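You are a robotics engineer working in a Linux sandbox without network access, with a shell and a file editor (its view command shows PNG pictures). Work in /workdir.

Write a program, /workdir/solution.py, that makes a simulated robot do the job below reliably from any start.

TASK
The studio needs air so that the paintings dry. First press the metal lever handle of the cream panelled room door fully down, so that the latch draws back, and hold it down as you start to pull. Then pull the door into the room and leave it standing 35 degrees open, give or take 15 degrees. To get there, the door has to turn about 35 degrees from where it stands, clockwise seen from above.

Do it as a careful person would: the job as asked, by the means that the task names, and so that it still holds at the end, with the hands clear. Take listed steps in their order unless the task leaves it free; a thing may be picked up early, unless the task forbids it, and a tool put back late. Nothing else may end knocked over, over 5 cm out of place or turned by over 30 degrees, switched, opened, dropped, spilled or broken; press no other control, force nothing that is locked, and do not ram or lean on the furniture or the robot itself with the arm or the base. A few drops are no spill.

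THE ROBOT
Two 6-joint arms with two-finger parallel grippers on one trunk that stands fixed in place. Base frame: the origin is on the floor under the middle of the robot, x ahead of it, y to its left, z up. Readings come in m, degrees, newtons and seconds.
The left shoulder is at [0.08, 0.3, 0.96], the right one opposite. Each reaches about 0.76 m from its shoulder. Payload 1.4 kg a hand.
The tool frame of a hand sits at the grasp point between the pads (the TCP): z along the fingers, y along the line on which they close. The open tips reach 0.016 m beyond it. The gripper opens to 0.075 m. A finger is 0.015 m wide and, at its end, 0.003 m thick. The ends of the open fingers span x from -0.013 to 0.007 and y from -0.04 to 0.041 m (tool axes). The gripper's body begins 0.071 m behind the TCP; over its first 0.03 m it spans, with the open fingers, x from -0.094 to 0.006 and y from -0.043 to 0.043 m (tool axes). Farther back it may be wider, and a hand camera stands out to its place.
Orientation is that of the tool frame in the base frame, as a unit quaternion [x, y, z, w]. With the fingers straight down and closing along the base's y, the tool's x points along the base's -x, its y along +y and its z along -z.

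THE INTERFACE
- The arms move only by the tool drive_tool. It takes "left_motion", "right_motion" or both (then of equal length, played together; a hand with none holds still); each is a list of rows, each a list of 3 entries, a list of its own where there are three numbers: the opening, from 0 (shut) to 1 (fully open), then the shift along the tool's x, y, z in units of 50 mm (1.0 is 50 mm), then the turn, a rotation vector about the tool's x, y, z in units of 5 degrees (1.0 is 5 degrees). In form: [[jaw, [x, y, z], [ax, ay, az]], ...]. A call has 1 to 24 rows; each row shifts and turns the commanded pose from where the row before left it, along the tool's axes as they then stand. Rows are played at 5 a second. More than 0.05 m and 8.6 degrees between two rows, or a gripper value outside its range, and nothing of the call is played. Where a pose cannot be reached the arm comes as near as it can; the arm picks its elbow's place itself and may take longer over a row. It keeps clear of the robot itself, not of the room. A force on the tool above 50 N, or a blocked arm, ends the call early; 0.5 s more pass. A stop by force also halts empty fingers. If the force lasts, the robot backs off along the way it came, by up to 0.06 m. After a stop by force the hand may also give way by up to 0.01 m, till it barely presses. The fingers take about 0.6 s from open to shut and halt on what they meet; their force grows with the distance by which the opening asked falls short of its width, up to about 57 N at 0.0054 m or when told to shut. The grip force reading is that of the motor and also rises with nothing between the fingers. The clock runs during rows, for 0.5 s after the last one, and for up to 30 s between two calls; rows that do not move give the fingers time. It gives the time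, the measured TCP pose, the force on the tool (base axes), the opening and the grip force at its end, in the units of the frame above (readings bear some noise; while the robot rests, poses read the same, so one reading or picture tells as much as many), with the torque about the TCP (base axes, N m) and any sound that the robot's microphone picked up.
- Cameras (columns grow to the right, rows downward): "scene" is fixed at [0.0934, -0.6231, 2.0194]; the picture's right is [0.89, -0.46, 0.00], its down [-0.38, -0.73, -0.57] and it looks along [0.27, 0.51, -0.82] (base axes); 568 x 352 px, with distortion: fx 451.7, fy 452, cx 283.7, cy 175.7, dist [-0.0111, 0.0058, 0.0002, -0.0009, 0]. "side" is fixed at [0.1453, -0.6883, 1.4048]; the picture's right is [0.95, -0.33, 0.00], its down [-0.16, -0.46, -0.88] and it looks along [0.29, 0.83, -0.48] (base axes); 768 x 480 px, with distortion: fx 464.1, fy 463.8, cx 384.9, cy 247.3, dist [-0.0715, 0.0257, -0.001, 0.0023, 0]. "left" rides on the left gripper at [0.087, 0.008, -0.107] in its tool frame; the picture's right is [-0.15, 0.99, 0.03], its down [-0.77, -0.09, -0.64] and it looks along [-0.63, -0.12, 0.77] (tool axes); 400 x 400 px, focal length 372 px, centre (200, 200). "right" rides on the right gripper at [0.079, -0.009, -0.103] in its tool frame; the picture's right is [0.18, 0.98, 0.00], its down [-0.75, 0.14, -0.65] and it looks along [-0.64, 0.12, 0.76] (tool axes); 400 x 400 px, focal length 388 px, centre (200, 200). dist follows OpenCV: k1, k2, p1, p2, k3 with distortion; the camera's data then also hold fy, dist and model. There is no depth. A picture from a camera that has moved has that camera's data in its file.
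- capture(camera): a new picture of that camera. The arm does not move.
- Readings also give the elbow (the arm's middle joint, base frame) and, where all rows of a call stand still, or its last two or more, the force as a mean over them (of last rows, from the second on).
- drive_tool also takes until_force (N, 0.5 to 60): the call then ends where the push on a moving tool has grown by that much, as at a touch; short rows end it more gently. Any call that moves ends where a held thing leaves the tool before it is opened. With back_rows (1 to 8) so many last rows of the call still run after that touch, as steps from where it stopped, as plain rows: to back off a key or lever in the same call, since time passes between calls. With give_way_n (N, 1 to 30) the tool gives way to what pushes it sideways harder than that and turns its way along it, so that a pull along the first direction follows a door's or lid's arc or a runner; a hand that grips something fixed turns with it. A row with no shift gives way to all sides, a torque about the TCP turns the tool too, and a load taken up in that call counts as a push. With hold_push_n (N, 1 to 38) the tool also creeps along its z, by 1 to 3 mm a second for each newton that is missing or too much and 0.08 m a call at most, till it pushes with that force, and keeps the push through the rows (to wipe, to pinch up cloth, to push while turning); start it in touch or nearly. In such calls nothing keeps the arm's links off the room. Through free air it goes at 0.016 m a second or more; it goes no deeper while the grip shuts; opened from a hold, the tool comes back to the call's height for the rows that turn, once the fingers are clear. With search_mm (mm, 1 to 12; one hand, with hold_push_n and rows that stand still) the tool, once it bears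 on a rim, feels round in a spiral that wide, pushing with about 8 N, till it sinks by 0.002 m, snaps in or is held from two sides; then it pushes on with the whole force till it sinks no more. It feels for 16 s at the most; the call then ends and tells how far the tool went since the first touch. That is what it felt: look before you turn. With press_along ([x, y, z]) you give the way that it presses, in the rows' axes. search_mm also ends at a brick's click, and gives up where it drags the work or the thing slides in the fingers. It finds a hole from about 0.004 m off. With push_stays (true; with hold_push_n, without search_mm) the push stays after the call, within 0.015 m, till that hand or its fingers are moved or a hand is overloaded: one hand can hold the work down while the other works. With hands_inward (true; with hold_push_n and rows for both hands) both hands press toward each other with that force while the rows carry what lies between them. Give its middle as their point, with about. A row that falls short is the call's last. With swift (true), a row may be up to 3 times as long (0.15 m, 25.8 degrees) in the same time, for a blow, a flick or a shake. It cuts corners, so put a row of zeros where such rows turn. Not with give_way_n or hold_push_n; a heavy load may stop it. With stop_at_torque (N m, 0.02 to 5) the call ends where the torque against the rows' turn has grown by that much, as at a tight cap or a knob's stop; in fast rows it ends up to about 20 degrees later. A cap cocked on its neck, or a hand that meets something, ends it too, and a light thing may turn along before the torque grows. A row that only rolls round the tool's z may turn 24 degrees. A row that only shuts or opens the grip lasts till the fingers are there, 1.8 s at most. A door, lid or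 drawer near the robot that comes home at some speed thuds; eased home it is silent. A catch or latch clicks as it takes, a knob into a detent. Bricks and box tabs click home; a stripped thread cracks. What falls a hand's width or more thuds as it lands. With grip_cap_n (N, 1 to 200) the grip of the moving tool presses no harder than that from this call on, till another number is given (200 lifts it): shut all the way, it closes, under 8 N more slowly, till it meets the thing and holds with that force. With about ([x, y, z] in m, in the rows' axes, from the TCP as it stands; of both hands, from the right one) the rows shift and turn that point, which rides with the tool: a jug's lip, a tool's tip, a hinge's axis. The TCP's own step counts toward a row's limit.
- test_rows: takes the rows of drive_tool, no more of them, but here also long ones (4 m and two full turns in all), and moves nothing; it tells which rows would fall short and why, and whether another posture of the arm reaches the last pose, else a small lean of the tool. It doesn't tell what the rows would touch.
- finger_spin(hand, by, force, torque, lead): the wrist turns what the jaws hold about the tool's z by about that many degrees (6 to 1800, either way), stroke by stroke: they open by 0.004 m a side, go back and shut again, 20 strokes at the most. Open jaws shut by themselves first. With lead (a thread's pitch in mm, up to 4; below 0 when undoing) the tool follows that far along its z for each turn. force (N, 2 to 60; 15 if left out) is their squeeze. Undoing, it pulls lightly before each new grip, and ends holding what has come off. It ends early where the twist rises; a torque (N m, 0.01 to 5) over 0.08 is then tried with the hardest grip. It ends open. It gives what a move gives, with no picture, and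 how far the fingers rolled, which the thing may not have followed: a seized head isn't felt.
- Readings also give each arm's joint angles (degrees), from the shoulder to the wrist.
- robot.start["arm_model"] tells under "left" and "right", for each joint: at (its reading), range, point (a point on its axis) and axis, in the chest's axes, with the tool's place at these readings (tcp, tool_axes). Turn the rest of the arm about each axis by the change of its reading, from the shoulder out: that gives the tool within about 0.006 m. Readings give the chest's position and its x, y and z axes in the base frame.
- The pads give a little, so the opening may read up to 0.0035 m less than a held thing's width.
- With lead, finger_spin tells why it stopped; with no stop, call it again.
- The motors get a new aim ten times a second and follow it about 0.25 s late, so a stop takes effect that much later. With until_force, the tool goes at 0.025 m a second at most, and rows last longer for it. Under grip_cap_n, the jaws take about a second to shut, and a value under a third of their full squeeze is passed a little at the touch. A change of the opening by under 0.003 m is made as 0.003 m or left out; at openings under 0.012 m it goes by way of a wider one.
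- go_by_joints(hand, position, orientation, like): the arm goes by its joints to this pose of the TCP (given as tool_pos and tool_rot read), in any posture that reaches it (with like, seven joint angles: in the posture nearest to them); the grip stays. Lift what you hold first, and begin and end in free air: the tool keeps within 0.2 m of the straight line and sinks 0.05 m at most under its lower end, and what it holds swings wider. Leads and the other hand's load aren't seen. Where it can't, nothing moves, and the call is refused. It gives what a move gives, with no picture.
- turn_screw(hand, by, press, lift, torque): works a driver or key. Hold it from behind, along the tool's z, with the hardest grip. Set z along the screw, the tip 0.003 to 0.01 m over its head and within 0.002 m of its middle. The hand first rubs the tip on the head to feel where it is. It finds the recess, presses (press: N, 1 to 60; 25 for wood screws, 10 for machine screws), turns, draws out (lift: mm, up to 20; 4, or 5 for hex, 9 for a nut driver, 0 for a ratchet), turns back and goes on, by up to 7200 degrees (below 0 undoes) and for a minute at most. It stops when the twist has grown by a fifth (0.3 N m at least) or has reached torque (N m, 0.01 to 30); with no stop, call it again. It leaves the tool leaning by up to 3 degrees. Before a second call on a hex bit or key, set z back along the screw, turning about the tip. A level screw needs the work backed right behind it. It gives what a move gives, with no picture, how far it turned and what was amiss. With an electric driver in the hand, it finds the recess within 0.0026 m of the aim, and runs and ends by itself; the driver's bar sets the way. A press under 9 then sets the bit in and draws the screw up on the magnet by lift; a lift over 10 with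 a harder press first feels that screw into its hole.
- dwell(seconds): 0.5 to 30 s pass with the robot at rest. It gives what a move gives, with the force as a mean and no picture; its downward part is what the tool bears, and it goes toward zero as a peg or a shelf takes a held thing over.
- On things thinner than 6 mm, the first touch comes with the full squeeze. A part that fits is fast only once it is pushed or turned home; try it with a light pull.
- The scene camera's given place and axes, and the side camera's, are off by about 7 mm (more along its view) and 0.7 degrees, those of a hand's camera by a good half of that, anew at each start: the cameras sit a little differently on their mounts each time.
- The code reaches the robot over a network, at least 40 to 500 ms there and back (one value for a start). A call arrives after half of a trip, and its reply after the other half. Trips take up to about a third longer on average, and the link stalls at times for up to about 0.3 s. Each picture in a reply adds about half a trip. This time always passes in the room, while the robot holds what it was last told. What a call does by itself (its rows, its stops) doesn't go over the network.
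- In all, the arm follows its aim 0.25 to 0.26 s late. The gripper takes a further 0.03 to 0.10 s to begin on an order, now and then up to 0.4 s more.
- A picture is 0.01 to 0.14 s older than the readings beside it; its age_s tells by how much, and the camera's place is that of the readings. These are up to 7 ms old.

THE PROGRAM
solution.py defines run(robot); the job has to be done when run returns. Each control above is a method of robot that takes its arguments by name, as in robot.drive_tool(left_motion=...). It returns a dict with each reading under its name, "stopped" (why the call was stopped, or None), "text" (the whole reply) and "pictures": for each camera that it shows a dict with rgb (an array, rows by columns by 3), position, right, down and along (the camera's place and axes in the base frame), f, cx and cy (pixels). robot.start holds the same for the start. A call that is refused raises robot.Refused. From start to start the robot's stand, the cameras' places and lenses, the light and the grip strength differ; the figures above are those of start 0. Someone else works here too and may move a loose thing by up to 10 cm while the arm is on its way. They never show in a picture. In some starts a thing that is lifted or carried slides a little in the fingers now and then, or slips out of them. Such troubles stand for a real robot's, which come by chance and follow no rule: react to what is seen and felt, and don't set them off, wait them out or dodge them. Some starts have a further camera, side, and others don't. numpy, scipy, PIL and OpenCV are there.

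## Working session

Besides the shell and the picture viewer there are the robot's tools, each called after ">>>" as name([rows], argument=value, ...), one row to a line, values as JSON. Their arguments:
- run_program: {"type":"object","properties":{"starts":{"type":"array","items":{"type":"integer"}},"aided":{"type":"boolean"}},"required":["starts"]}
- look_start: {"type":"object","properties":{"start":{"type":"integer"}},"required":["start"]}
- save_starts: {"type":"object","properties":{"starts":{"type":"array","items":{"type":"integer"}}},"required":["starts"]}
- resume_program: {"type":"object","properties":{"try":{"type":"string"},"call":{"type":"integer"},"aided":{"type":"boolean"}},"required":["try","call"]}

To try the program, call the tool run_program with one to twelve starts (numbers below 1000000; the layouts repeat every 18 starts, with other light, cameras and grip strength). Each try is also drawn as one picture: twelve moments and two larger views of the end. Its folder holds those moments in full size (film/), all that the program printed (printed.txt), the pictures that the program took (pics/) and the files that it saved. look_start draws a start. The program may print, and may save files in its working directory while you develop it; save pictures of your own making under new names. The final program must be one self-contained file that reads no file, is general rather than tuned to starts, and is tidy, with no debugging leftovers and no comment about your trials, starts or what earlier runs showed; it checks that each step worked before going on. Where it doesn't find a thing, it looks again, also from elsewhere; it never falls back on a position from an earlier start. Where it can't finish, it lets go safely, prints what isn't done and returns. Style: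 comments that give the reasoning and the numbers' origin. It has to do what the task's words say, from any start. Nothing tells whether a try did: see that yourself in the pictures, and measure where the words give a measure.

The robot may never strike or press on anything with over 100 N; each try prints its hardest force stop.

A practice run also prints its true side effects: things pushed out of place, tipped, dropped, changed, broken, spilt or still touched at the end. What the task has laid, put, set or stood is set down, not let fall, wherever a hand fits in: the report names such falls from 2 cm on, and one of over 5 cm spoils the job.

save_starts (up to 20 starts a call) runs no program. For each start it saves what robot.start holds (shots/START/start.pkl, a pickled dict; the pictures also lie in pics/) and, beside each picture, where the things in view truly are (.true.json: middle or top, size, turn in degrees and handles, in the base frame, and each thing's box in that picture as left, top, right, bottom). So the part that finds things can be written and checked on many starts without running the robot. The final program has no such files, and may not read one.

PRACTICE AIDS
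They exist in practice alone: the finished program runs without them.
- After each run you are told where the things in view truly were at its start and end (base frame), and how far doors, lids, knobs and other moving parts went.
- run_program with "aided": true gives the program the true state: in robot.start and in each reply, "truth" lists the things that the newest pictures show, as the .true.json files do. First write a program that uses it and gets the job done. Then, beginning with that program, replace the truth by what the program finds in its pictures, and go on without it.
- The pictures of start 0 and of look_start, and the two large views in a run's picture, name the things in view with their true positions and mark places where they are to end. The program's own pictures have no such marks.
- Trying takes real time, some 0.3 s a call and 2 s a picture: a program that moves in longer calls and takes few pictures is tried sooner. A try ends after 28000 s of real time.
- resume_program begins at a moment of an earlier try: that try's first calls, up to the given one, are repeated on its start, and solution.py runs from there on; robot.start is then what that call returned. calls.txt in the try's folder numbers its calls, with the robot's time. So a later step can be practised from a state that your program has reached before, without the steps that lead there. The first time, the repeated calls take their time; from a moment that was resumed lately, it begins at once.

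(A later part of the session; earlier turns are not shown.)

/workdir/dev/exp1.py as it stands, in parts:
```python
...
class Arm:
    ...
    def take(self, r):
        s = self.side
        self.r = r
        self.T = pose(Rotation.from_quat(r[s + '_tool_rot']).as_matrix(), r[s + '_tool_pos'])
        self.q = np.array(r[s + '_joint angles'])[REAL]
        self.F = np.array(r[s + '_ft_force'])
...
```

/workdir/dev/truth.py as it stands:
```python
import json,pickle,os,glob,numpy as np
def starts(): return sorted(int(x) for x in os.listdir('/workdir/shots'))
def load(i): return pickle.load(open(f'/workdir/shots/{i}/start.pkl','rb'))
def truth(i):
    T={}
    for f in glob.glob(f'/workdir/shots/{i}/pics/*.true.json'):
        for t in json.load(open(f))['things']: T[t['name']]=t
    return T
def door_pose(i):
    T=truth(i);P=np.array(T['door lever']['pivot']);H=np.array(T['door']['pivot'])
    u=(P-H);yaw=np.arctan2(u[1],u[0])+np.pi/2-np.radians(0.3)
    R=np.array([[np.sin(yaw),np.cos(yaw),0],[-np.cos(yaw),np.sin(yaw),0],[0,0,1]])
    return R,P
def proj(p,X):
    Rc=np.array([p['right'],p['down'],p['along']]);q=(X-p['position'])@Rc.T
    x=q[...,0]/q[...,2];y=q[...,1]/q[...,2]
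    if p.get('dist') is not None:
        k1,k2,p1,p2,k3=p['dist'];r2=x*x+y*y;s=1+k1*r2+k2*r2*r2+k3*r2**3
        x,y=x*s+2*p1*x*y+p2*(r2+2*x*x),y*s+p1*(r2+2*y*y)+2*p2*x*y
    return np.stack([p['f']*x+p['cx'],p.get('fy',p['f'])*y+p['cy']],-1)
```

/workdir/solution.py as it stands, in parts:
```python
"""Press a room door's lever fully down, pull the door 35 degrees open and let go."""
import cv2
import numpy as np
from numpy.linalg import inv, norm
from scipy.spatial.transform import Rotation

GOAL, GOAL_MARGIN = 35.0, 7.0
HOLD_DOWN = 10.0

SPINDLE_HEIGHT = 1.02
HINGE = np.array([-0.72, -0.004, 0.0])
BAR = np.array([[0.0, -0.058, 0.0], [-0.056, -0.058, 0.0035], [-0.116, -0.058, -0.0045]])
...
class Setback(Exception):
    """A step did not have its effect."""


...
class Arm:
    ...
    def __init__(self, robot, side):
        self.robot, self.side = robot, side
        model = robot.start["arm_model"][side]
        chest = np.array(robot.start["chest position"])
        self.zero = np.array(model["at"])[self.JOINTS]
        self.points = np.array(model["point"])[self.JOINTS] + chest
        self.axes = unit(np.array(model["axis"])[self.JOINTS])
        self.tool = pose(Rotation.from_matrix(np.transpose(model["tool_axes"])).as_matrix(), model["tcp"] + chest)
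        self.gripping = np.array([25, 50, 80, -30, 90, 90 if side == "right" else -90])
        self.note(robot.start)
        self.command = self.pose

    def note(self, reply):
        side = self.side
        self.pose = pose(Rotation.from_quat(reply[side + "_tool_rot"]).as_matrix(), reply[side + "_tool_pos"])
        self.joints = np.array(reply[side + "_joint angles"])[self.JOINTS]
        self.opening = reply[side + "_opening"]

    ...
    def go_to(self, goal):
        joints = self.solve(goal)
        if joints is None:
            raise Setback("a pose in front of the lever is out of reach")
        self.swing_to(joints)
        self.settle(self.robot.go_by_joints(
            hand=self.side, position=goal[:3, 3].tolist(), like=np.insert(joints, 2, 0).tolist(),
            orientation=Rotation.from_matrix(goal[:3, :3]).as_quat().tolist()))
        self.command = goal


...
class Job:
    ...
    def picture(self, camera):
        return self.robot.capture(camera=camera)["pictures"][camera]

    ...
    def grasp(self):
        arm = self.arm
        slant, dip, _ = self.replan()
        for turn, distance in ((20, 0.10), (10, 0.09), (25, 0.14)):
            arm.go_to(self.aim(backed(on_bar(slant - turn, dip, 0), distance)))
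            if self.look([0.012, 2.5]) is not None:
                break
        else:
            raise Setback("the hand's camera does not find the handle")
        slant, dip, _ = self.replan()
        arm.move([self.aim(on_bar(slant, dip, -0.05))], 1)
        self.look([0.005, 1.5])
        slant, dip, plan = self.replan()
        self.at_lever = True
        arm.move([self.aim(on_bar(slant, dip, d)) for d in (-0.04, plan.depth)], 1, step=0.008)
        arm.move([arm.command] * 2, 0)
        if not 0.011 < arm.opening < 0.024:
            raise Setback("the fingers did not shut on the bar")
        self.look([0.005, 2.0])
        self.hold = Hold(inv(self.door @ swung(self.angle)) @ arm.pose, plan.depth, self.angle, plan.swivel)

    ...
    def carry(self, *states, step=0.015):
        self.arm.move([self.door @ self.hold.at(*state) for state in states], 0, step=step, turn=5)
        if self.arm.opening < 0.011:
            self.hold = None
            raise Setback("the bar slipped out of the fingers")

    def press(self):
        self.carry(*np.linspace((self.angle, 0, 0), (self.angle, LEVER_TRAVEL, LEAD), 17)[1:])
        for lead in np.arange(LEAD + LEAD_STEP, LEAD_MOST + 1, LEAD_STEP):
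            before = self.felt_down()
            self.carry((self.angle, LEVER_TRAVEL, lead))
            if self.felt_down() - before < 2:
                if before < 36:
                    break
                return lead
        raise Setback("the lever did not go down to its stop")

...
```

View /workdir/runs/005_start11/film.png

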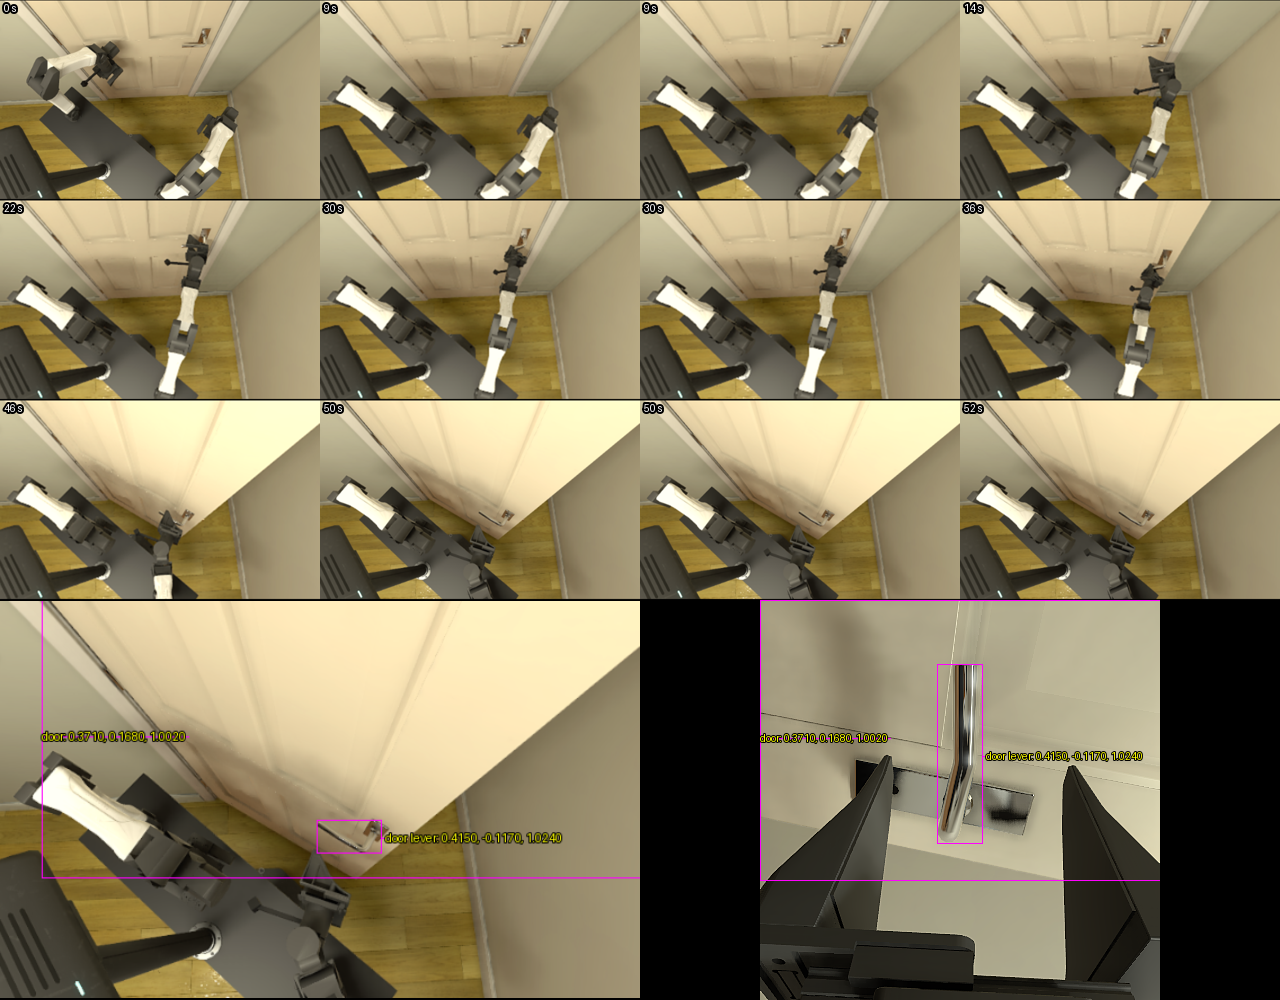

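```bash
cd /workdir && cp dev/main.py dev/main_old.py && cat > dev/main.py <<'E'
"""Press a room door's lever fully down, pull the door 35 degrees open and let go.

The door is found by matching a model of its edges to the pictures, first in the fixed cameras
and then from close by in the hand's camera, which also takes out the error of the arm's
readings. One hand pinches the lever's bar from above and below, so the same grip can turn it
about its spindle and pull the door round its hinge. The joints are soft enough to take up what
error is left in these two arcs.

Lengths are in m, angles in degrees, poses are 4 x 4 matrices. The door's frame has its origin
where the spindle meets the leaf's face: x toward the latch edge, y into the door, z up.
"""
from collections import namedtuple
from itertools import product

import cv2
import numpy as np
from numpy.linalg import inv, norm
from scipy.spatial.transform import Rotation

GOAL = 35.0         # the opening that the task asks for
GOAL_MARGIN = 10.0  # it allows 15; the other 5 are kept for the error of measuring
UNLATCHED = 5.0     # here the latch edge has come 68 mm, more than the leaf is thick
HOLD_DOWN = 10.0    # the lever is kept down for twice that way

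# The door's build, measured in calibrated pictures of it.
SPINDLE_HEIGHT = 1.02
HINGE = np.array([-0.72, -0.004, 0.0])
BAR = np.array([[0.0, -0.058, 0.0], [-0.056, -0.058, 0.0035], [-0.116, -0.058, -0.0045]])  # root, kink, end
BAR_RADIUS = 0.008
LEVER_TRAVEL = 40.0
HOLD = np.array([-0.09, -0.058, -0.001])  # on the bar's outer half: good leverage, 26 mm short of its end

# The share of a model's edge points that has to lie on an edge of the picture. Chrome and cream
# on cream hide up to 0.4 of the true edges, and chance supplies up to 0.4 to a wrong match.
RECOGNISED = 0.5

X, Y, Z = np.eye(3)
RANDOM = np.random.default_rng(0)


class Setback(Exception):
    """A step did not have its effect."""


# ---------------------------------------------------------------- geometry

def unit(v):
    return v / (norm(v, axis=-1, keepdims=True) + 1e-12)


def rot(vector):
    return Rotation.from_rotvec(vector, degrees=True).as_matrix()


def rotvec(matrix):
    return Rotation.from_matrix(matrix).as_rotvec(degrees=True)


def pose(axes=np.eye(3), at=(0, 0, 0)):
    """A pose, or a stack of poses if either argument is a stack."""
    T = np.zeros(np.broadcast_shapes(np.shape(axes)[:-2], np.shape(at)[:-1]) + (4, 4))
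    T[..., :3, :3], T[..., :3, 3], T[..., 3, 3] = axes, at, 1
    return T


def turn_about(point, vector):
    R = rot(vector)
    return pose(R, point - R @ point)


def swung(angle):
    """The leaf, opened clockwise seen from above, in the frame of the shut door."""
    return turn_about(HINGE, np.multiply.outer(angle, -Z))


def backed(hand, distance):
    """The hand's pose drawn back along its fingers."""
    return hand @ pose(at=-distance * Z)


def on_bar(slant, dip, depth):
    """The hand with one finger above the bar and one below, in the leaf's frame.

    The fingers point at HOLD, turned from square to the door by `slant` toward the latch edge
    and by `dip` downward, and the TCP lies `depth` beyond the bar's axis. The camera is then
    on the hinge's side and looks at the handle's plate.
    """
    z = rot(-dip * X) @ rot(-slant * Z) @ Y
    y = unit(np.cross(z, BAR[2] - BAR[1]))
    return pose(np.array([np.cross(y, z), y, z]).T, HOLD + depth * z)


# ---------------------------------------------------------------- the door's edges
# An edge point is a row: its place, its edge's direction and a radius. A radius other than 0
# stands for one side of a rod, whose outline depends on where it is seen from.

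def line(a, b, count, radius=0.0):
    a, b = np.array(a, float), np.array(b, float)
    return [[*(a + s * (b - a)), *unit(b - a), r]
            for s in (np.arange(count) + 0.5) / count for r in ((radius, -radius) if radius else (0,))]


def ring(centre, u, v, radius, count):
    return [[*(centre + radius * (np.cos(a) * u + np.sin(a) * v)), *(np.cos(a) * v - np.sin(a) * u), 0]
            for a in np.arange(count) * 2 * np.pi / count]


def upright(x, y, low, high, count):
    return line([x, y, low], [x, y, high], count)


def level(y, z, left, right, count):
    return line([left, y, z], [right, y, z], count)


def plate(count):
    """The handle's back plate: 40 x 150 mm, 4.5 mm thick, with rounded corners."""
    return ([row for x in (-0.02, 0.02) for row in upright(x, -0.0045, -0.09, 0.06, count)]
            + [row for z in (-0.09, 0.06) for row in level(-0.0045, z, -0.017, 0.017, count // 2)])


LEVER = line(BAR[0], BAR[1], 9, BAR_RADIUS) + line(BAR[1], BAR[2], 9, BAR_RADIUS)
HANDLE = plate(18) + LEVER + line(-0.025 * Y, BAR[0], 4, BAR_RADIUS)

# What a fixed camera sees.
LEAF_FAR = (HANDLE
            + upright(0.063, 0, -0.95, 0.45, 35)  # the latch edge
            + level(0, -1.014, -0.7, 0.05, 36)  # the foot
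            + [row for x in (-0.043, -0.275, -0.375, -0.604)  # the panels' sides
               for row in upright(x, 0, -0.76, -0.22, 8) + upright(x, 0, 0, 0.45, 7)]
            + [row for z in (-0.021, -0.204)  # the rail between the panels
               for row in level(0, z, -0.27, -0.05, 8) + level(0, z, -0.6, -0.38, 8)])
FRAME_FAR = (upright(0.123, -0.0145, -0.95, 0.45, 35) + upright(-0.777, -0.0145, -0.95, 0.45, 25)  # the architrave
             + upright(-0.718, 0, -0.95, 0.45, 35)  # the gap at the hinges
             + level(-0.02, -1.014, 0.15, 0.44, 12) + level(-0.02, -1.014, -1.3, -0.8, 12))  # the skirting's foot

# What a hand's camera sees.
LEAF_NEAR = (plate(24) + LEVER
             + ring(BAR[2], Y, Z, BAR_RADIUS, 12)  # the bar's end
             + ring(np.array([0, -0.0045, -0.0555]), X, Z, 0.0036, 12)  # the keyhole
             + upright(0.063, 0, -0.2, 0.15, 28)  # the latch edge
             + upright(-0.043, 0, -0.2, 0.1, 24) + level(0, -0.021, -0.2, -0.045, 24))  # the stile and the rail
FRAME_NEAR = upright(0.123, -0.0145, -0.25, 0.15, 28)  # the architrave

# Hulls of a shut finger and of the gripper's body in the tool's frame, after the robot's data.
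FINGER = np.array([[0.007, 0, 0.016], [0.007, 0.003, 0.016], [-0.013, 0, 0.016], [-0.094, 0, -0.06],
                   [0.006, 0, -0.071], [0.006, 0.025, -0.055], [-0.094, 0.025, -0.071]])
PALM = np.array([[x, y, -0.066] for x in (-0.094, 0.006) for y in (-0.043, 0.043)])


# ---------------------------------------------------------------- seeing

class View:
    """One picture, and the means to match edge points to it.

    `placed` is a stack of poses of the model in the camera's frame, and `place` a function
    that makes such poses from rows of parameters.
    """
    BINS = 12  # the directions of edges are sorted in steps of 15 degrees
    FAINT = 0.015  # a step in brightness of 1.5 % a pixel just stands out from the grain

    def __init__(self, picture):
        self.lens = picture
        axes = np.array([picture["right"], picture["down"], picture["along"]]).T
        self.pose = pose(Rotation.from_matrix(axes).as_matrix(), picture["position"])
        # In the logarithm a contrast is the same in any light; the offset calms the grain of dark parts.
        rgb = np.asarray(picture["rgb"], np.float32)
        self.image = cv2.GaussianBlur(np.log(rgb + 0.15 * float(np.percentile(rgb, 75)) + 1), (0, 0), 0.7)
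        self.free = np.zeros(rgb.shape[:2], np.uint8)
        self.free[4:-4, 4:-4] = 1

    def pixels(self, points):
        """Points of the camera's frame in the picture, by OpenCV's lens model."""
        x, y = (np.clip(points[..., k] / np.maximum(points[..., 2], 1e-3), -1.5, 1.5) for k in (0, 1))
        lens = self.lens
        if lens.get("dist") is not None:
            k1, k2, p1, p2, k3 = map(float, lens["dist"])
            r2 = x * x + y * y
            s = 1 + r2 * (k1 + r2 * (k2 + r2 * k3)) + 2 * (p1 * y + p2 * x)
            x, y = x * s + p2 * r2, y * s + p1 * r2
        return np.stack([lens["f"] * x + lens["cx"], lens.get("fy", lens["f"]) * y + lens["cy"]], -1) - 0.5

    def cells(self, uv):
        """Row and column of each pixel; those outside fall on the border, which is not free."""
        rows, columns = self.free.shape
        return np.clip(uv[..., 1] + 0.5, 0, rows - 1).astype(int), np.clip(uv[..., 0] + 0.5, 0, columns - 1).astype(int)

    def hide_gripper(self, hand, opening):
        """Leave out the gripper and 8 px round it: its edges are the strongest in the picture."""
        tool = inv(self.pose) @ hand
        finger = FINGER + opening / 2 * Y
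        for part in (finger, finger * [1, -1, 1], PALM):
            hull = cv2.convexHull(self.pixels(part @ tool[:3, :3].T + tool[:3, 3]).astype(np.int32))
            cv2.fillConvexPoly(self.free, hull, 0)
            cv2.polylines(self.free, [hull], True, 0, 16)

    def outline(self, edges, placed):
        """The pixels of the edge points, and their edges' directions in the picture."""
        axes = placed[:, :3, :3].transpose(0, 2, 1)
        points, along = edges[:, :3] @ axes + placed[:, None, :3, 3], edges[:, 3:6] @ axes
        rod = edges[:, 6] != 0
        points[:, rod] += edges[rod, 6:] * unit(np.cross(along[:, rod], points[:, rod]))
        uv = self.pixels(points)
        return uv, unit(self.pixels(points + 0.002 * along) - uv)

    def rough_scores(self, edges, placed, slack):
        """For each pose, how many points have an edge of their direction within `slack` px."""
        gx, gy = (cv2.Sobel(self.image, -1, *d, scale=1 / 8) for d in ((1, 0), (0, 1)))
        a, b = (cv2.GaussianBlur(m.sum(2), (0, 0), 1.5) for m in (gy * gy - gx * gx, -2 * gx * gy))
        energy, double_angle = np.hypot(a, b), np.arctan2(b, a)
        strength = energy / (energy + self.FAINT ** 2) * self.free
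        disc = cv2.getStructuringElement(cv2.MORPH_ELLIPSE, (slack, slack))
        maps = [strength * np.exp(8 * (np.cos(double_angle - 2 * np.pi * k / self.BINS) - 1)) for k in range(self.BINS)]
        maps = np.array([cv2.GaussianBlur(cv2.dilate(m, disc), (0, 0), slack / 2) for m in maps])
        maps -= maps.mean(0)  # clutter has edges of every direction, and so counts for nothing
        scores = []
        for batch in np.array_split(placed.astype(np.float32), len(placed) // 200 + 1):
            uv, along = self.outline(edges.astype(np.float32), batch)
            k = np.round(np.arctan2(along[..., 1], along[..., 0]) * self.BINS / np.pi).astype(int) % self.BINS
            scores.append(maps[(k, *self.cells(uv))].sum(1))
        return np.concatenate(scores)

    def nearest_edges(self, uv, along, spread):
        """Look across each point's edge, about `spread` px far, in a strip 7 px wide.

        Gives the direction across, how far along it the picture's edge lies, and a weight from 0 to 1.
        """
        across = along[:, ::-1] * [1, -1]
        s = np.arange(-np.ceil(2.5 * spread) - 1, np.ceil(2.5 * spread) + 1.1, 0.5)
        grid = (uv[:, None, None] + s[:, None, None] * across[:, None, None]
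                + np.arange(-3, 4)[:, None] * along[:, None, None])
        strips = cv2.remap(self.image, grid.reshape(len(uv), -1, 2).astype(np.float32), None, cv2.INTER_LINEAR,
                           borderMode=cv2.BORDER_REPLICATE).reshape(len(uv), len(s), 7, 3)
        profile = strips.mean(2)
        step = norm(profile[:, 2:] - profile[:, :-2], axis=2)
        # A change along the strip's width tells of an edge that runs another way.
        skew = norm(np.diff(strips[:, 1:-1, ::3], axis=2), axis=3).mean(2) / 3
        s = s[1:-1]
        peak = np.pad((step[:, 1:-1] >= step[:, 2:]) & (step[:, 1:-1] > step[:, :-2]), ((0, 0), (1, 1)))
        clear = step ** 4 / (step ** 4 + self.FAINT ** 4 + (2.5 * skew) ** 4)
        votes = peak * clear * np.exp(-0.5 * (s / spread) ** 2)
        pull = votes * np.sqrt(step)
        return across, pull @ s / (pull.sum(1) + 1e-9), votes.max(1) * self.free[self.cells(uv)]

    def refine(self, edges, place, x, mean, doubt):
        """Gauss-Newton steps from x in narrowing strips, with mean +- doubt as a prior. Gives a score and x."""
        nudges = np.vstack([np.zeros(len(x)), 1e-4 * np.diag(doubt)])
        for spread in (5, 4, 3, 3, 2, 2, 1.5, 1.5, 1.5):
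            uv, along = self.outline(edges, place(x + nudges))
            across, miss, weight = self.nearest_edges(uv[0], along[0], spread)
            J = ((uv[1:] - uv[0]) * across).sum(2) / 1e-4
            JW = J * weight / (2 * spread ** 2)
            x = x + doubt * np.linalg.solve(JW @ J.T + np.eye(len(x)), JW @ miss - (x - mean) / doubt)
        return weight.sum() - 0.5 * norm((x - mean) / doubt) ** 2, x

    def share(self, edges, model, least):
        """The share of the points in view that lie on an edge; at `least` this part of them counts as in view."""
        uv, along = self.outline(np.array(edges), model[None])
        in_view = self.free[self.cells(uv[0])].sum()
        return self.nearest_edges(uv[0], along[0], 1.5)[2].sum() / max(in_view, least * len(edges))

    def match(self, edges, place, guesses, mean, doubt, slack):
        """Refine the 16 best of the guesses. Gives the parameters of the best fit and its share."""
        edges = np.array(edges)
        best = guesses[np.argsort(-self.rough_scores(edges, place(guesses), slack))[:16]]
        _, x = max((self.refine(edges, place, x, mean, doubt) for x in best), key=lambda fit: fit[0])
        return x, self.share(edges, place(x), 1 / 3)


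def find_door(view, edges, tilt):
    """Search a view, whose camera may be tilted by `tilt`, for the shut door.

    Gives the match's share and the door's pose, in the base's frame and in the camera's.
    """
    def door(x):
        return pose(rot(x[..., 3:4] * Z), x[..., :3])

    def place(x):
        return inv(view.pose) @ turn_about(view.pose[:3, 3], x[..., 4:5] * X + x[..., 5:6] * Y) @ door(x)

    # The parameters are the spindle's place, the door's heading and the camera's two tilts. The
    # guesses cover the space ahead in which an arm reaches the lever and the leaf has room to swing.
    mean = np.array([0.75, 0, SPINDLE_HEIGHT, -70, 0, 0])
    guesses = mean + RANDOM.uniform(-1, 1, (200000, 6)) * [0.22, 0.4, 0, 60, tilt, tilt]
    # Seen edge on, the whole model would collapse onto any one line of the picture.
    eye = inv(place(guesses))[:, :3, 3]
    guesses = guesses[(eye[:, 1] < -0.3) & (eye[:, 1] < -0.45 * np.abs(eye[:, 0]))]
    # Place and heading are all but free; the robot stands up to 0.01 m higher or lower.
    x, share = view.match(edges, place, guesses, mean, np.array([0.3, 0.3, 0.01, 90, tilt, tilt]), 5)
    # A room has many long straight lines, so the handle has to match by itself as well.
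    return min(share, view.share(HANDLE, place(x), 1)), door(x), place(x)


def see_swing(view, shut):
    """The leaf's angle and the match's share, in a fixed camera that saw the shut door at `shut`."""
    x, share = view.match(LEAF_FAR, lambda x: shut @ swung(x[..., 0]), np.arange(0, 70, 0.25)[:, None],
                          np.zeros(1), np.array([180.0]), 3)
    return x[0], share


def see_hand(view, read, expected, edges, doubt):
    """The hand's true pose in the leaf's frame, near `expected`, and the match's share.

    The camera's given place has the same error as the hand's reading, so the two together tell
    how the camera sits on the hand.
    """
    def hand(x):
        return expected @ pose(rot(x[..., 3:]), x[..., :3])

    tool = inv(view.pose) @ read
    x, share = view.match(edges, lambda x: tool @ inv(hand(x)), RANDOM.normal(size=(30000, 6)) * doubt,
                          np.zeros(6), doubt, 7)
    return hand(x), share


# ---------------------------------------------------------------- the arms

class Arm:
    """One arm: its kinematics, its readings and the pose that it was last told to take."""
    JOINTS = [0, 1, 3, 4, 5, 6]  # the third of the seven readings belongs to no joint
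    # Some degrees inside the joints' ranges. The elbow stays 5 degrees short of straight and the
    # wrist within 45 degrees of its middle, away from the singular postures.
    LOW = np.array([-40, -75, 19, -82, 45, -112])
    HIGH = np.array([100, 110, 171, 82, 135, 112])
    LOOKOUT = np.array([28, -20, 110, 45, 90, 0])  # drawn in, with the camera level and aimed ahead of the robot
    TUCKED = np.array([35, -8, 103, 85, 90, 0])  # drawn in, and lifted above the beam between the shoulders
    PARKED = np.array([80, -8, 103, 85, 90, 0])  # then turned in over that beam, out of the leaf's way

    def __init__(self, robot, side):
        self.robot, self.side = robot, side
        model = robot.start["arm_model"][side]
        chest = np.array(robot.start["chest position"])
        self.zero = np.array(model["at"])[self.JOINTS]
        self.points = np.array(model["point"])[self.JOINTS] + chest
        self.axes = unit(np.array(model["axis"])[self.JOINTS])
        self.tool = pose(Rotation.from_matrix(np.transpose(model["tool_axes"])).as_matrix(), model["tcp"] + chest)
        # Elbow up, fingers ahead, camera on the left: every posture is sought from this one.
        self.reaching = np.array([25, 50, 80, -30, 90, 90 if side == "right" else -90])
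        self.note(robot.start)
        self.command = self.pose

    def note(self, reply):
        side = self.side
        self.pose = pose(Rotation.from_quat(reply[side + "_tool_rot"]).as_matrix(), reply[side + "_tool_pos"])
        self.joints = np.array(reply[side + "_joint angles"])[self.JOINTS]
        self.opening = reply[side + "_opening"]

    def view(self):
        view = View(self.robot.capture(camera=self.side)["pictures"][self.side])
        view.hide_gripper(self.pose, self.opening)
        return view

    def forward(self, joints):
        """The tool's pose, and its change for a degree of each joint."""
        T, axes, points = np.eye(4), [], []
        for point, axis, R in zip(self.points, self.axes, rot(self.axes * (joints - self.zero)[:, None])):
            T = T @ pose(R, point - R @ point)
            axes.append(T[:3, :3] @ axis)
            points.append(T[:3, :3] @ point + T[:3, 3])
        T = T @ self.tool
        return T, np.hstack([np.radians(np.cross(axes, T[:3, 3] - points)), axes]).T

    def solve(self, goal):
        """The joint angles for a pose, to 0.2 mm, by damped least squares; None if it is out of reach."""
        scale = np.repeat([1, 0.0035], 3)  # a degree counts like the 3.5 mm that it makes over a 0.2 m hand

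        def miss(joints):
            T, J = self.forward(joints)
            return scale * np.r_[goal[:3, 3] - T[:3, 3], rotvec(goal[:3, :3] @ T[:3, :3].T)], scale[:, None] * J

        joints, damping = self.reaching, 1e-6
        error, J = miss(joints)
        for _ in range(30):
            if norm(error) < 2e-4:
                return joints
            step = np.linalg.solve(J.T @ J + damping * np.eye(6), J.T @ error)
            step *= min(1, 25 / np.abs(step).max())
            ahead = np.clip(joints + step, self.LOW, self.HIGH)
            new_error, new_J = miss(ahead)
            if norm(new_error) < norm(error):
                joints, error, J, damping = ahead, new_error, new_J, damping / 4
            else:
                damping *= 8
        return None

    def reaches(self, *poses):
        return all(self.solve(p) is not None for p in poses)

    def send(self, control, **arguments):
        """Make a call that moves. If it is cut short, the next rows go on from where the arm stands."""
        try:
            reply = control(**arguments)
            self.note(reply)
            trouble = reply["stopped"]
        except self.robot.Refused as refusal:
            trouble = f"refused: {refusal}"
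        if trouble:
            self.command = self.pose
            raise Setback(f"the {self.side} arm did not finish a move ({trouble})")

    def move(self, path, jaw, step=0.015, turn=4.0):
        """Go through the poses of a path, by at most `step` and `turn` in each row of 0.2 s."""
        rows = []
        for goal in path:
            begin = self.command
            rest = inv(begin) @ goal
            shift, twist = rest[:3, 3], rotvec(rest[:3, :3])
            count = max(1, int(np.ceil(max(norm(shift) / step, norm(twist) / turn))))
            for part in np.arange(1, count + 1) / count:
                ahead = begin @ pose(rot(part * twist), part * shift)
                row = inv(self.command) @ ahead
                rows.append([jaw, (row[:3, 3] / 0.05).tolist(), (rotvec(row[:3, :3]) / 5).tolist()])
                self.command = ahead
        for first in range(0, len(rows), 24):
            self.send(self.robot.drive_tool, **{self.side + "_motion": rows[first:first + 24]})

    def swing_to(self, *postures):
        """Go through free air, open, with all joints turning evenly, so that every row is within reach."""
        path, last = [], self.joints
        for posture in postures:
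            count = int(np.abs(posture - last).max() / 4.5) + 2
            path += [self.forward(joints)[0] for joints in np.linspace(last, posture, count)[1:]]
            last = posture
        self.move(path, 1, step=0.04, turn=8)  # a little under the limits of a row
        if np.abs(self.joints - last).max() > 10:  # far more than friction explains
            raise Setback(f"the {self.side} arm did not get to its posture")

    def go_to(self, goal):
        joints = self.solve(goal)
        if joints is None:
            raise Setback("the place to look from is out of reach")
        self.swing_to(joints)
        # Rows are relative to a command that can't be read. One absolute move makes it known.
        self.send(self.robot.go_by_joints, hand=self.side, position=goal[:3, 3].tolist(),
                  orientation=Rotation.from_matrix(goal[:3, :3]).as_quat().tolist(),
                  like=np.insert(joints, 2, 0).tolist())
        self.command = goal


# ---------------------------------------------------------------- the job

# The soft arm presses only as far as its command leads it. The lead is a roll of the hand, which
# gives about 0.1 N m a degree through the grip, together with a drop.
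LEAD = 12.0  # for a spring of about 12 N at the bar
LEAD_STEP = 6.0
LEAD_MOST = 42.0  # for the stiffest lever, 32 N, although the jaws then yield a little
DROP = 0.0015  # for each degree of lead: the way that HOLD goes in a degree of the lever

BAR_HELD = (0.011, 0.024)  # the opening on the 16 mm bar: the pads give 3.5 mm, and a tilted bar reads wider
CLEAR = 0.09  # backing off so far from the deepest grip leaves 0.05 m between fingertips and bar
# Places to look from: (turn from the grip's slant, distance from the bar, doubt about the hand's place).
VIEWPOINTS = ((20, 0.10, 0.012), (10, 0.13, 0.02), (25, 0.16, 0.025))

Grip = namedtuple("Grip", "slant dip depth swivel goal")


class Hold:
    """The hand shut on the bar: where it has to go to move lever and door, and what its place tells of them."""

    def __init__(self, hand, depth, angle, swivel):
        self.hand, self.depth, self.angle, self.swivel = hand, depth, angle, swivel

    def at(self, angle, down=0.0, lead=0.0):
        """The hand in the shut door's frame, with the door at `angle` and the lever `down`.

        The hand need not turn with the door: the round bar swivels between the pads, by `swivel`
        degrees for each of the door's, which keeps the wrist in range as the arm folds.
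        """
        swivel = turn_about(-self.depth * Z, self.swivel * (angle - self.angle) * Y)
        return swung(angle) @ pose(rot(-down * Y), -DROP * lead * Z) @ self.hand @ swivel @ pose(rot(-lead * Z))

    def angles(self, hand):
        """The door's angle and the lever's, from the held point's place about hinge and spindle.

        The hand's roll would not do for the lever, as it goes on growing when the jaws yield.
        """
        x, y, z = backed(hand, self.depth)[:3, 3] - HINGE
        _, y0, z0 = backed(self.hand, self.depth)[:3, 3] - HINGE
        along = np.sqrt(x * x + y * y - y0 * y0)
        return np.degrees([np.arctan2(y0, along) - np.arctan2(y, x), np.arctan2(z0 - z, -HINGE[0] - along)])


class Job:
    def __init__(self, robot):
        self.robot = robot
        self.arms = [Arm(robot, "right"), Arm(robot, "left")]
        self.arm = None  # the one that works
        self.door = None  # the shut door's pose; once the hand has looked, in that arm's readings
        self.bias = np.eye(4)  # the turn from the hand as it truly is to the hand as it reads
        self.watchers = {}  # the shut door's pose in each fixed camera that has found it
        self.angle = self.down = 0.0  # how far the door is open and the lever pressed
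        self.at_lever = False  # whether the fingers may be round the bar
        self.hold = None

    def view(self, camera):
        return View(self.robot.capture(camera=camera)["pictures"][camera])

    def leaf(self):
        return self.door @ swung(self.angle)

    def aim(self, slant, dip, depth):
        return self.leaf() @ on_bar(slant, dip, depth) @ self.bias

    def search(self, views, edges, tilt):
        """Take the door's pose from the best of the views. Gives its pose in each camera that shows it."""
        found, best = {}, 0
        for camera, view in views.items():
            share, door, in_camera = find_door(view, edges, tilt)
            if share > RECOGNISED:
                found[camera] = in_camera
                if share > best:
                    best, self.door = share, door
        return found

    def find(self):
        """Ask the fixed cameras; failing that, ask again with the arms drawn in, and then the hands' cameras.

        A fixed camera is off by 0.7 degrees in all, or 0.4 about one axis; a hand by about 3.
        """
        pictures = self.robot.start["pictures"]
        fixed = [camera for camera in ("scene", "side") if camera in pictures]
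        self.watchers = self.search({c: View(pictures[c]) for c in fixed}, LEAF_FAR + FRAME_FAR, 0.4)
        if self.door is None:
            for arm in self.arms:
                arm.swing_to(Arm.LOOKOUT)
            self.watchers = self.search({c: self.view(c) for c in fixed}, LEAF_FAR + FRAME_FAR, 0.4)
        if self.door is None:
            self.search({arm.side: arm.view() for arm in self.arms}, LEAF_NEAR + FRAME_NEAR, 3.0)
        if self.door is None:
            raise Setback("no camera finds the door")

    def plan(self, arm, least_depth):
        """The deepest grip with which this arm can press, pull and back off, or None.

        The fingers taper, so a deep grip bears more twist; at 0.015 m their tips are still 0.027 m
        from the leaf. Of the slants, which help an arm at its full reach, the first are nearest to
        the line from the shoulder. A small dip suits the raised elbow. Where the arm can't fold far
        enough, the goal comes down a little, well within the task's margin.
        """
        depths = np.arange(0.015, least_depth, -0.002)
        for depth, slant, dip in product(depths, (15, 20, 25, 30, 10, 35, 0, 40), (6, 3, 10)):
            hold = Hold(on_bar(slant, dip, depth) @ self.bias, depth, self.angle, 0.0)
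            if not arm.reaches(self.door @ hold.at(self.angle, LEVER_TRAVEL, LEAD + LEAD_STEP),
                               self.door @ hold.at(self.angle)):
                continue
            for goal, swivel in product((GOAL, GOAL - 3, GOAL - 6), (0.2, 0.4, 0.6, 0.8, 1.0)):
                hold.swivel = swivel
                end = self.door @ hold.at(goal)
                if arm.reaches(backed(end, CLEAR), end,
                               self.door @ hold.at(max(self.angle, HOLD_DOWN), LEVER_TRAVEL, LEAD)):
                    return Grip(slant, dip, depth, swivel, goal)
        return None

    def grip(self, least_depth=-0.03):
        """The plan for the working arm. Till the hand is close, the lever may be 0.025 m nearer than it seems."""
        grip = self.plan(self.arm, least_depth)
        if grip is None:
            raise Setback("the lever is out of reach")
        return grip

    def choose_arm(self):
        """Take the arm that faces the door more squarely through its swing, and park the other."""
        def skew(arm):
            lines = [HOLD - (inv(self.door @ swung(a)) @ np.r_[arm.points[0], 1])[:3] for a in (0.0, GOAL)]
            return max(abs(np.arctan2(x, y)) for x, y, _ in lines)

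        self.arm, other = sorted(self.arms, key=skew)
        try:
            self.grip()
        except Setback:
            self.arm, other = other, self.arm
            self.grip()
        other.swing_to(Arm.TUCKED, Arm.PARKED)

    def look(self, shift, turn):
        """See the handle from the hand, which may be about `shift` and `turn` from where it is thought to be.

        The door's pose is moved, and the bias set, so that the arm's readings agree with the picture.
        """
        arm, leaf = self.arm, self.leaf()
        edges = LEAF_NEAR + (FRAME_NEAR if self.angle < 0.5 else [])  # an open leaf has left its frame behind
        hand, share = see_hand(arm.view(), arm.pose, inv(leaf) @ arm.pose @ inv(self.bias), edges,
                               np.repeat([shift, turn], 3))
        if share < RECOGNISED:
            raise Setback("the hand's camera does not find the handle")
        seen = leaf @ hand
        self.bias = pose(seen[:3, :3].T @ arm.pose[:3, :3])
        self.door = pose(at=arm.pose[:3, 3] - seen[:3, 3]) @ self.door

    def grasp(self, turn, distance, doubt):
        """Close in on the bar and shut on it, with a look at each stage, as the readings' error shifts with posture."""
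        arm = self.arm
        grip = self.grip()
        arm.go_to(self.aim(grip.slant - turn, grip.dip, -distance))
        self.look(doubt, 2.5)
        grip = self.grip()
        arm.move([self.aim(grip.slant, grip.dip, -0.05)], 1)  # the fingertips stop 0.026 m before the bar
        self.look(0.005, 1.5)
        grip = self.grip(-0.006)  # the fingertips have to pass the bar's axis by 0.01 m
        self.at_lever = True
        arm.move([self.aim(grip.slant, grip.dip, depth) for depth in (-0.04, grip.depth)], 1, step=0.008)
        arm.move([arm.command] * 2, 0)
        if not BAR_HELD[0] < arm.opening < BAR_HELD[1]:
            raise Setback("the fingers did not shut on the bar")
        self.look(0.005, 2.0)
        hand = inv(self.leaf()) @ arm.pose
        depth = (hand[1, 3] - HOLD[1]) / hand[1, 2]
        if depth < -0.01 or abs(backed(hand, depth)[0, 3] - HOLD[0]) > 0.02:  # 6 mm from the tips or the bar's end
            raise Setback("the bar is badly placed between the fingers")
        self.hold, self.down = Hold(hand, depth, self.angle, grip.swivel), 0.0
        return grip.goal

    def carry(self, states, step=0.015):
        """Take the held bar through states (door's angle, lever's angle, lead), and feel where it has got to."""
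        arm = self.arm
        try:
            arm.move([self.door @ self.hold.at(*state) for state in states], 0, step=step, turn=5)
        finally:
            self.angle, self.down = self.hold.angles(inv(self.door) @ arm.pose)
        if arm.opening < BAR_HELD[0]:
            raise Setback("the bar slipped out of the fingers")

    def press(self):
        """Press the lever till it is at its stop. Gives the lead that holds it there."""
        angle = self.hold.angle
        self.carry(np.linspace((angle, 0, 0), (angle, LEVER_TRAVEL, LEAD), 17)[1:])
        for lead in np.arange(LEAD + LEAD_STEP, LEAD_MOST + 1, LEAD_STEP):
            before = self.down
            self.carry([(angle, LEVER_TRAVEL, lead)])
            # A lever that is still free follows half of a step or more. Its angle is felt to within 4 degrees.
            if self.down - before < LEAD_STEP / 4 and self.down > LEVER_TRAVEL - 4:
                return lead
        raise Setback("the lever did not go down to its stop")

    def unlatch(self, lead):
        """Start the pull with the lever held down: slowly and only 2 degrees (22 mm), in case the latch still holds."""
        angle = self.hold.angle
        self.carry([(angle + 1, LEVER_TRAVEL, lead), (angle + 2, LEVER_TRAVEL, lead)], step=0.004)
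        if self.angle < angle + 0.7:  # 8 mm, well beyond the play of a latch
            raise Setback("the door does not follow the pull")
        self.carry([(a, LEVER_TRAVEL, lead) for a in np.linspace(angle + 3, HOLD_DOWN, 8)])
        if self.angle < UNLATCHED:
            raise Setback("the door did not come clear of its frame")
        self.ease_up(HOLD_DOWN, LEVER_TRAVEL, lead)

    def ease_up(self, angle, down, lead):
        """Let the lever rise, ever more slowly, so that it does not knock on its rest."""
        self.carry([(angle, part * down, part * lead) for part in np.linspace(1, 0, 25)[1:] ** 2])

    def swing(self, goal):
        """Swing the door, gently at both ends, so that it neither tugs at the grip nor runs on."""
        ease = (1 - np.cos(np.linspace(0, np.pi, 25)[1:])) / 2
        self.carry([(self.angle + part * (goal - self.angle), 0, 0) for part in ease], step=0.03)

    def let_go(self):
        """Bring the lever up if it is still held down, open, and back off along the fingers."""
        arm = self.arm
        if not self.at_lever:
            return
        try:
            if self.hold and arm.opening > BAR_HELD[0] and self.down > 5:
                self.ease_up(self.angle, self.down, 0)
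        finally:
            self.hold = None
            arm.move([arm.command] * 2, 1)
            if arm.opening < 2 * BAR_HELD[1]:
                raise Setback("the fingers did not open")
            arm.move([backed(arm.command, CLEAR)], 1, step=0.01)
            self.at_lever = False

    def measure(self):
        """See how far the door stands open; with no fixed camera, that the handle is where the hand left it."""
        for camera, shut in self.watchers.items():
            angle, share = see_swing(self.view(camera), shut)
            if share > RECOGNISED:
                self.angle = angle
                return
        self.look(0.012, 2.5)

    def attempt(self, viewpoint):
        try:
            goal = self.grasp(*viewpoint)
            if self.angle < UNLATCHED:
                self.unlatch(self.press())
            self.swing(goal)
        except Setback as setback:
            print(f"Setback: {setback}.")
        self.let_go()
        self.measure()

    def do(self):
        self.find()
        self.choose_arm()
        for viewpoint in 2 * VIEWPOINTS:
            try:
                self.attempt(viewpoint)
            except Setback as setback:
                print(f"Setback: {setback}.")
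                self.let_go()
            else:
                if abs(self.angle - GOAL) <= GOAL_MARGIN:
                    return
        raise Setback("every attempt had a setback")


def run(robot):
    job = Job(robot)
    try:
        job.do()
        print(f"Done: the door stands {job.angle:.0f} degrees open and the hands are clear.")
    except Setback as setback:
        print(f"Not done: {setback}. The door was last known to stand {job.angle:.0f} degrees open, of {GOAL:.0f}.")
E
cat > dev/wrap.py <<'E'


# ======== development wrapper ========
import pickle as _pk, time as _time, sys as _sys
np.set_printoptions(precision=1, suppress=True, linewidth=200)
_run, _see_hand, _see_swing, _find_door, _SEEN, _SW = run, see_hand, see_swing, find_door, [], []
_truth = {}
def see_hand(*a):
    out = _see_hand(*a)
    _SEEN.append((a[0].lens, a[0].free, a[1:], out, dict(_truth)))
    d = inv(a[2]) @ out[0]
    print('  see: tcp', out[0][:3, 3] * 1e3, 'vs expected', d[:3, 3] * 1e3, rotvec(d[:3, :3]), 'share', np.round(out[-1], 2))
    return out
def see_swing(v, shut):
    out = _see_swing(v, shut); _SW.append((v.lens, shut, out)); print('  swing: %.1f share %.2f' % out); return out
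def find_door(*a):
    out = _find_door(*a); print('  find: share %.2f' % out[0], out[1][:3, 3] * 1e3, rotvec(out[1][:3, :3])[2:]); return out
_plan = Job.plan
def _plan2(self, *a):
    t = _time.process_time(); p = _plan(self, *a)
    print('  plan', self.arm.side, p and [round(float(x), 3) for x in p], '%.1fs' % (_time.process_time() - t))
    return p
Job.plan = _plan2
_note = Arm.note
def _note2(self, r):
    _note(self, r); s = self.side
    if not hasattr(self, 'command'): return
    f = _sys._getframe(1); names = []
    while f: names.append(f.f_code.co_name); f = f.f_back
    names = [n for n in names if n in Job.__dict__ and n not in ('carry', 'do')]
    _truth.update({t['name']: t.get('now') for t in r.get('truth', [])})
    print(names[:1], r['t'], 'err', 1e3 * (self.pose[:3, 3] - self.command[:3, 3]), rotvec(self.command[:3, :3].T @ self.pose[:3, :3]), 'q', np.round(self.joints).astype(int), 'F', r[s + '_ft_force'], 'M %.2f' % norm(r[s + '_wrist_torque']), 'o', self.opening, list(_truth.values()),
          [l for l in r['text'].split('\n') if 'short' in l or 'sound' in l or 'stop' in l or 'heard' in l] or '', file=_F)
    for l in r['text'].split('\n'):
        if 'short' in l or 'sound' in l or 'stop' in l or 'heard' in l: print('  !', names[:1], l[:200])
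Arm.note = _note2
_carry = Job.carry
def _carry2(self, states, **k):
    _carry(self, states, **k)
    print('  state', np.array(states[-1]), 'felt lever %.1f door %.1f' % (self.down, self.angle), 'true', list(_truth.values()), 'o', self.arm.opening)
Job.carry = _carry2
def run(robot):
    global _F
    _F = open('moves.txt', 'w')
    try:
        _run(robot)
    finally:
        _F.close()
        _pk.dump((_SEEN, _SW), open('seen.pkl', 'wb'))
E
cat > dev/t_scene.py <<'E'
import sys,time;sys.path.insert(0,'dev')
from truth import *
import main as S
np.set_printoptions(precision=1,suppress=True,linewidth=200)
cam=sys.argv[1];flip=len(sys.argv)>2 and sys.argv[2]=='flip'
ids=[int(a) for a in sys.argv[3].split(',')] if len(sys.argv)>3 else starts()
R=[]
for i in ids:
    d=load(i)
    if cam not in d['pictures']: continue
    p=dict(d['pictures'][cam])
    if flip: p['rgb']=p['rgb'][:,::-1].copy()
    t=time.time();sh,D,C=S.find_door(S.View(p),S.LEAF_FAR+S.FRAME_FAR,.4);Dt=S.pose(*door_pose(i));E=S.inv(Dt)@D
    R.append([i,*E[:3,3]*1e3,S.rotvec(E[:3,:3])[2],sh*100,time.time()-t])
R=np.array(R);bad=(np.abs(R[:,1:4]).max(1)>25)|(np.abs(R[:,4])>2)
print(cam,'n',len(R),'bad',bad.sum());print(R[bad]);G=R[~bad]
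if len(G): print('mean',G.mean(0),'\nstd',G.std(0),'\nmin',G.min(0),'\nmax',G.max(0),'\nlowest',G[np.argsort(G[:,5])[:5]][:,[0,5]].T)
E
export OMP_NUM_THREADS=1; python dev/t_scene.py scene > dev/o1.txt & python dev/t_scene.py side > dev/o2.txt; wait; cat dev/o1.txt dev/o2.txt; cat dev/main.py dev/wrap.py > solution.py
```

```text
scene n 38 bad 0
[]
mean [18.9  2.8 -1.1  3.1 -0.1 71.6  4.3] 
std [11.8  7.   6.4  7.2  0.5  4.9  0.6] 
min [  0.   -9.6 -16.9 -10.8  -1.2  56.3   2.9] 
max [46.  17.9 11.1 17.   0.9 78.   5.5] 
lowest [[33.  15.  14.  23.   8. ]
 [56.3 57.2 63.  65.4 66.8]]
side n 36 bad 0
[]
mean [18.4 -1.9 -0.4  0.1  0.1 62.3  4.3] 
std [11.8  5.3  6.4  3.9  0.4 10.2  0.7] 
min [  0.  -13.6 -23.8  -6.7  -0.9  28.6   2.5] 
max [46.   6.2  7.7  7.7  0.9 79.   5.5] 
lowest [[27.  20.  15.   8.   4. ]
 [28.6 36.6 39.4 47.1 51.9]]
```

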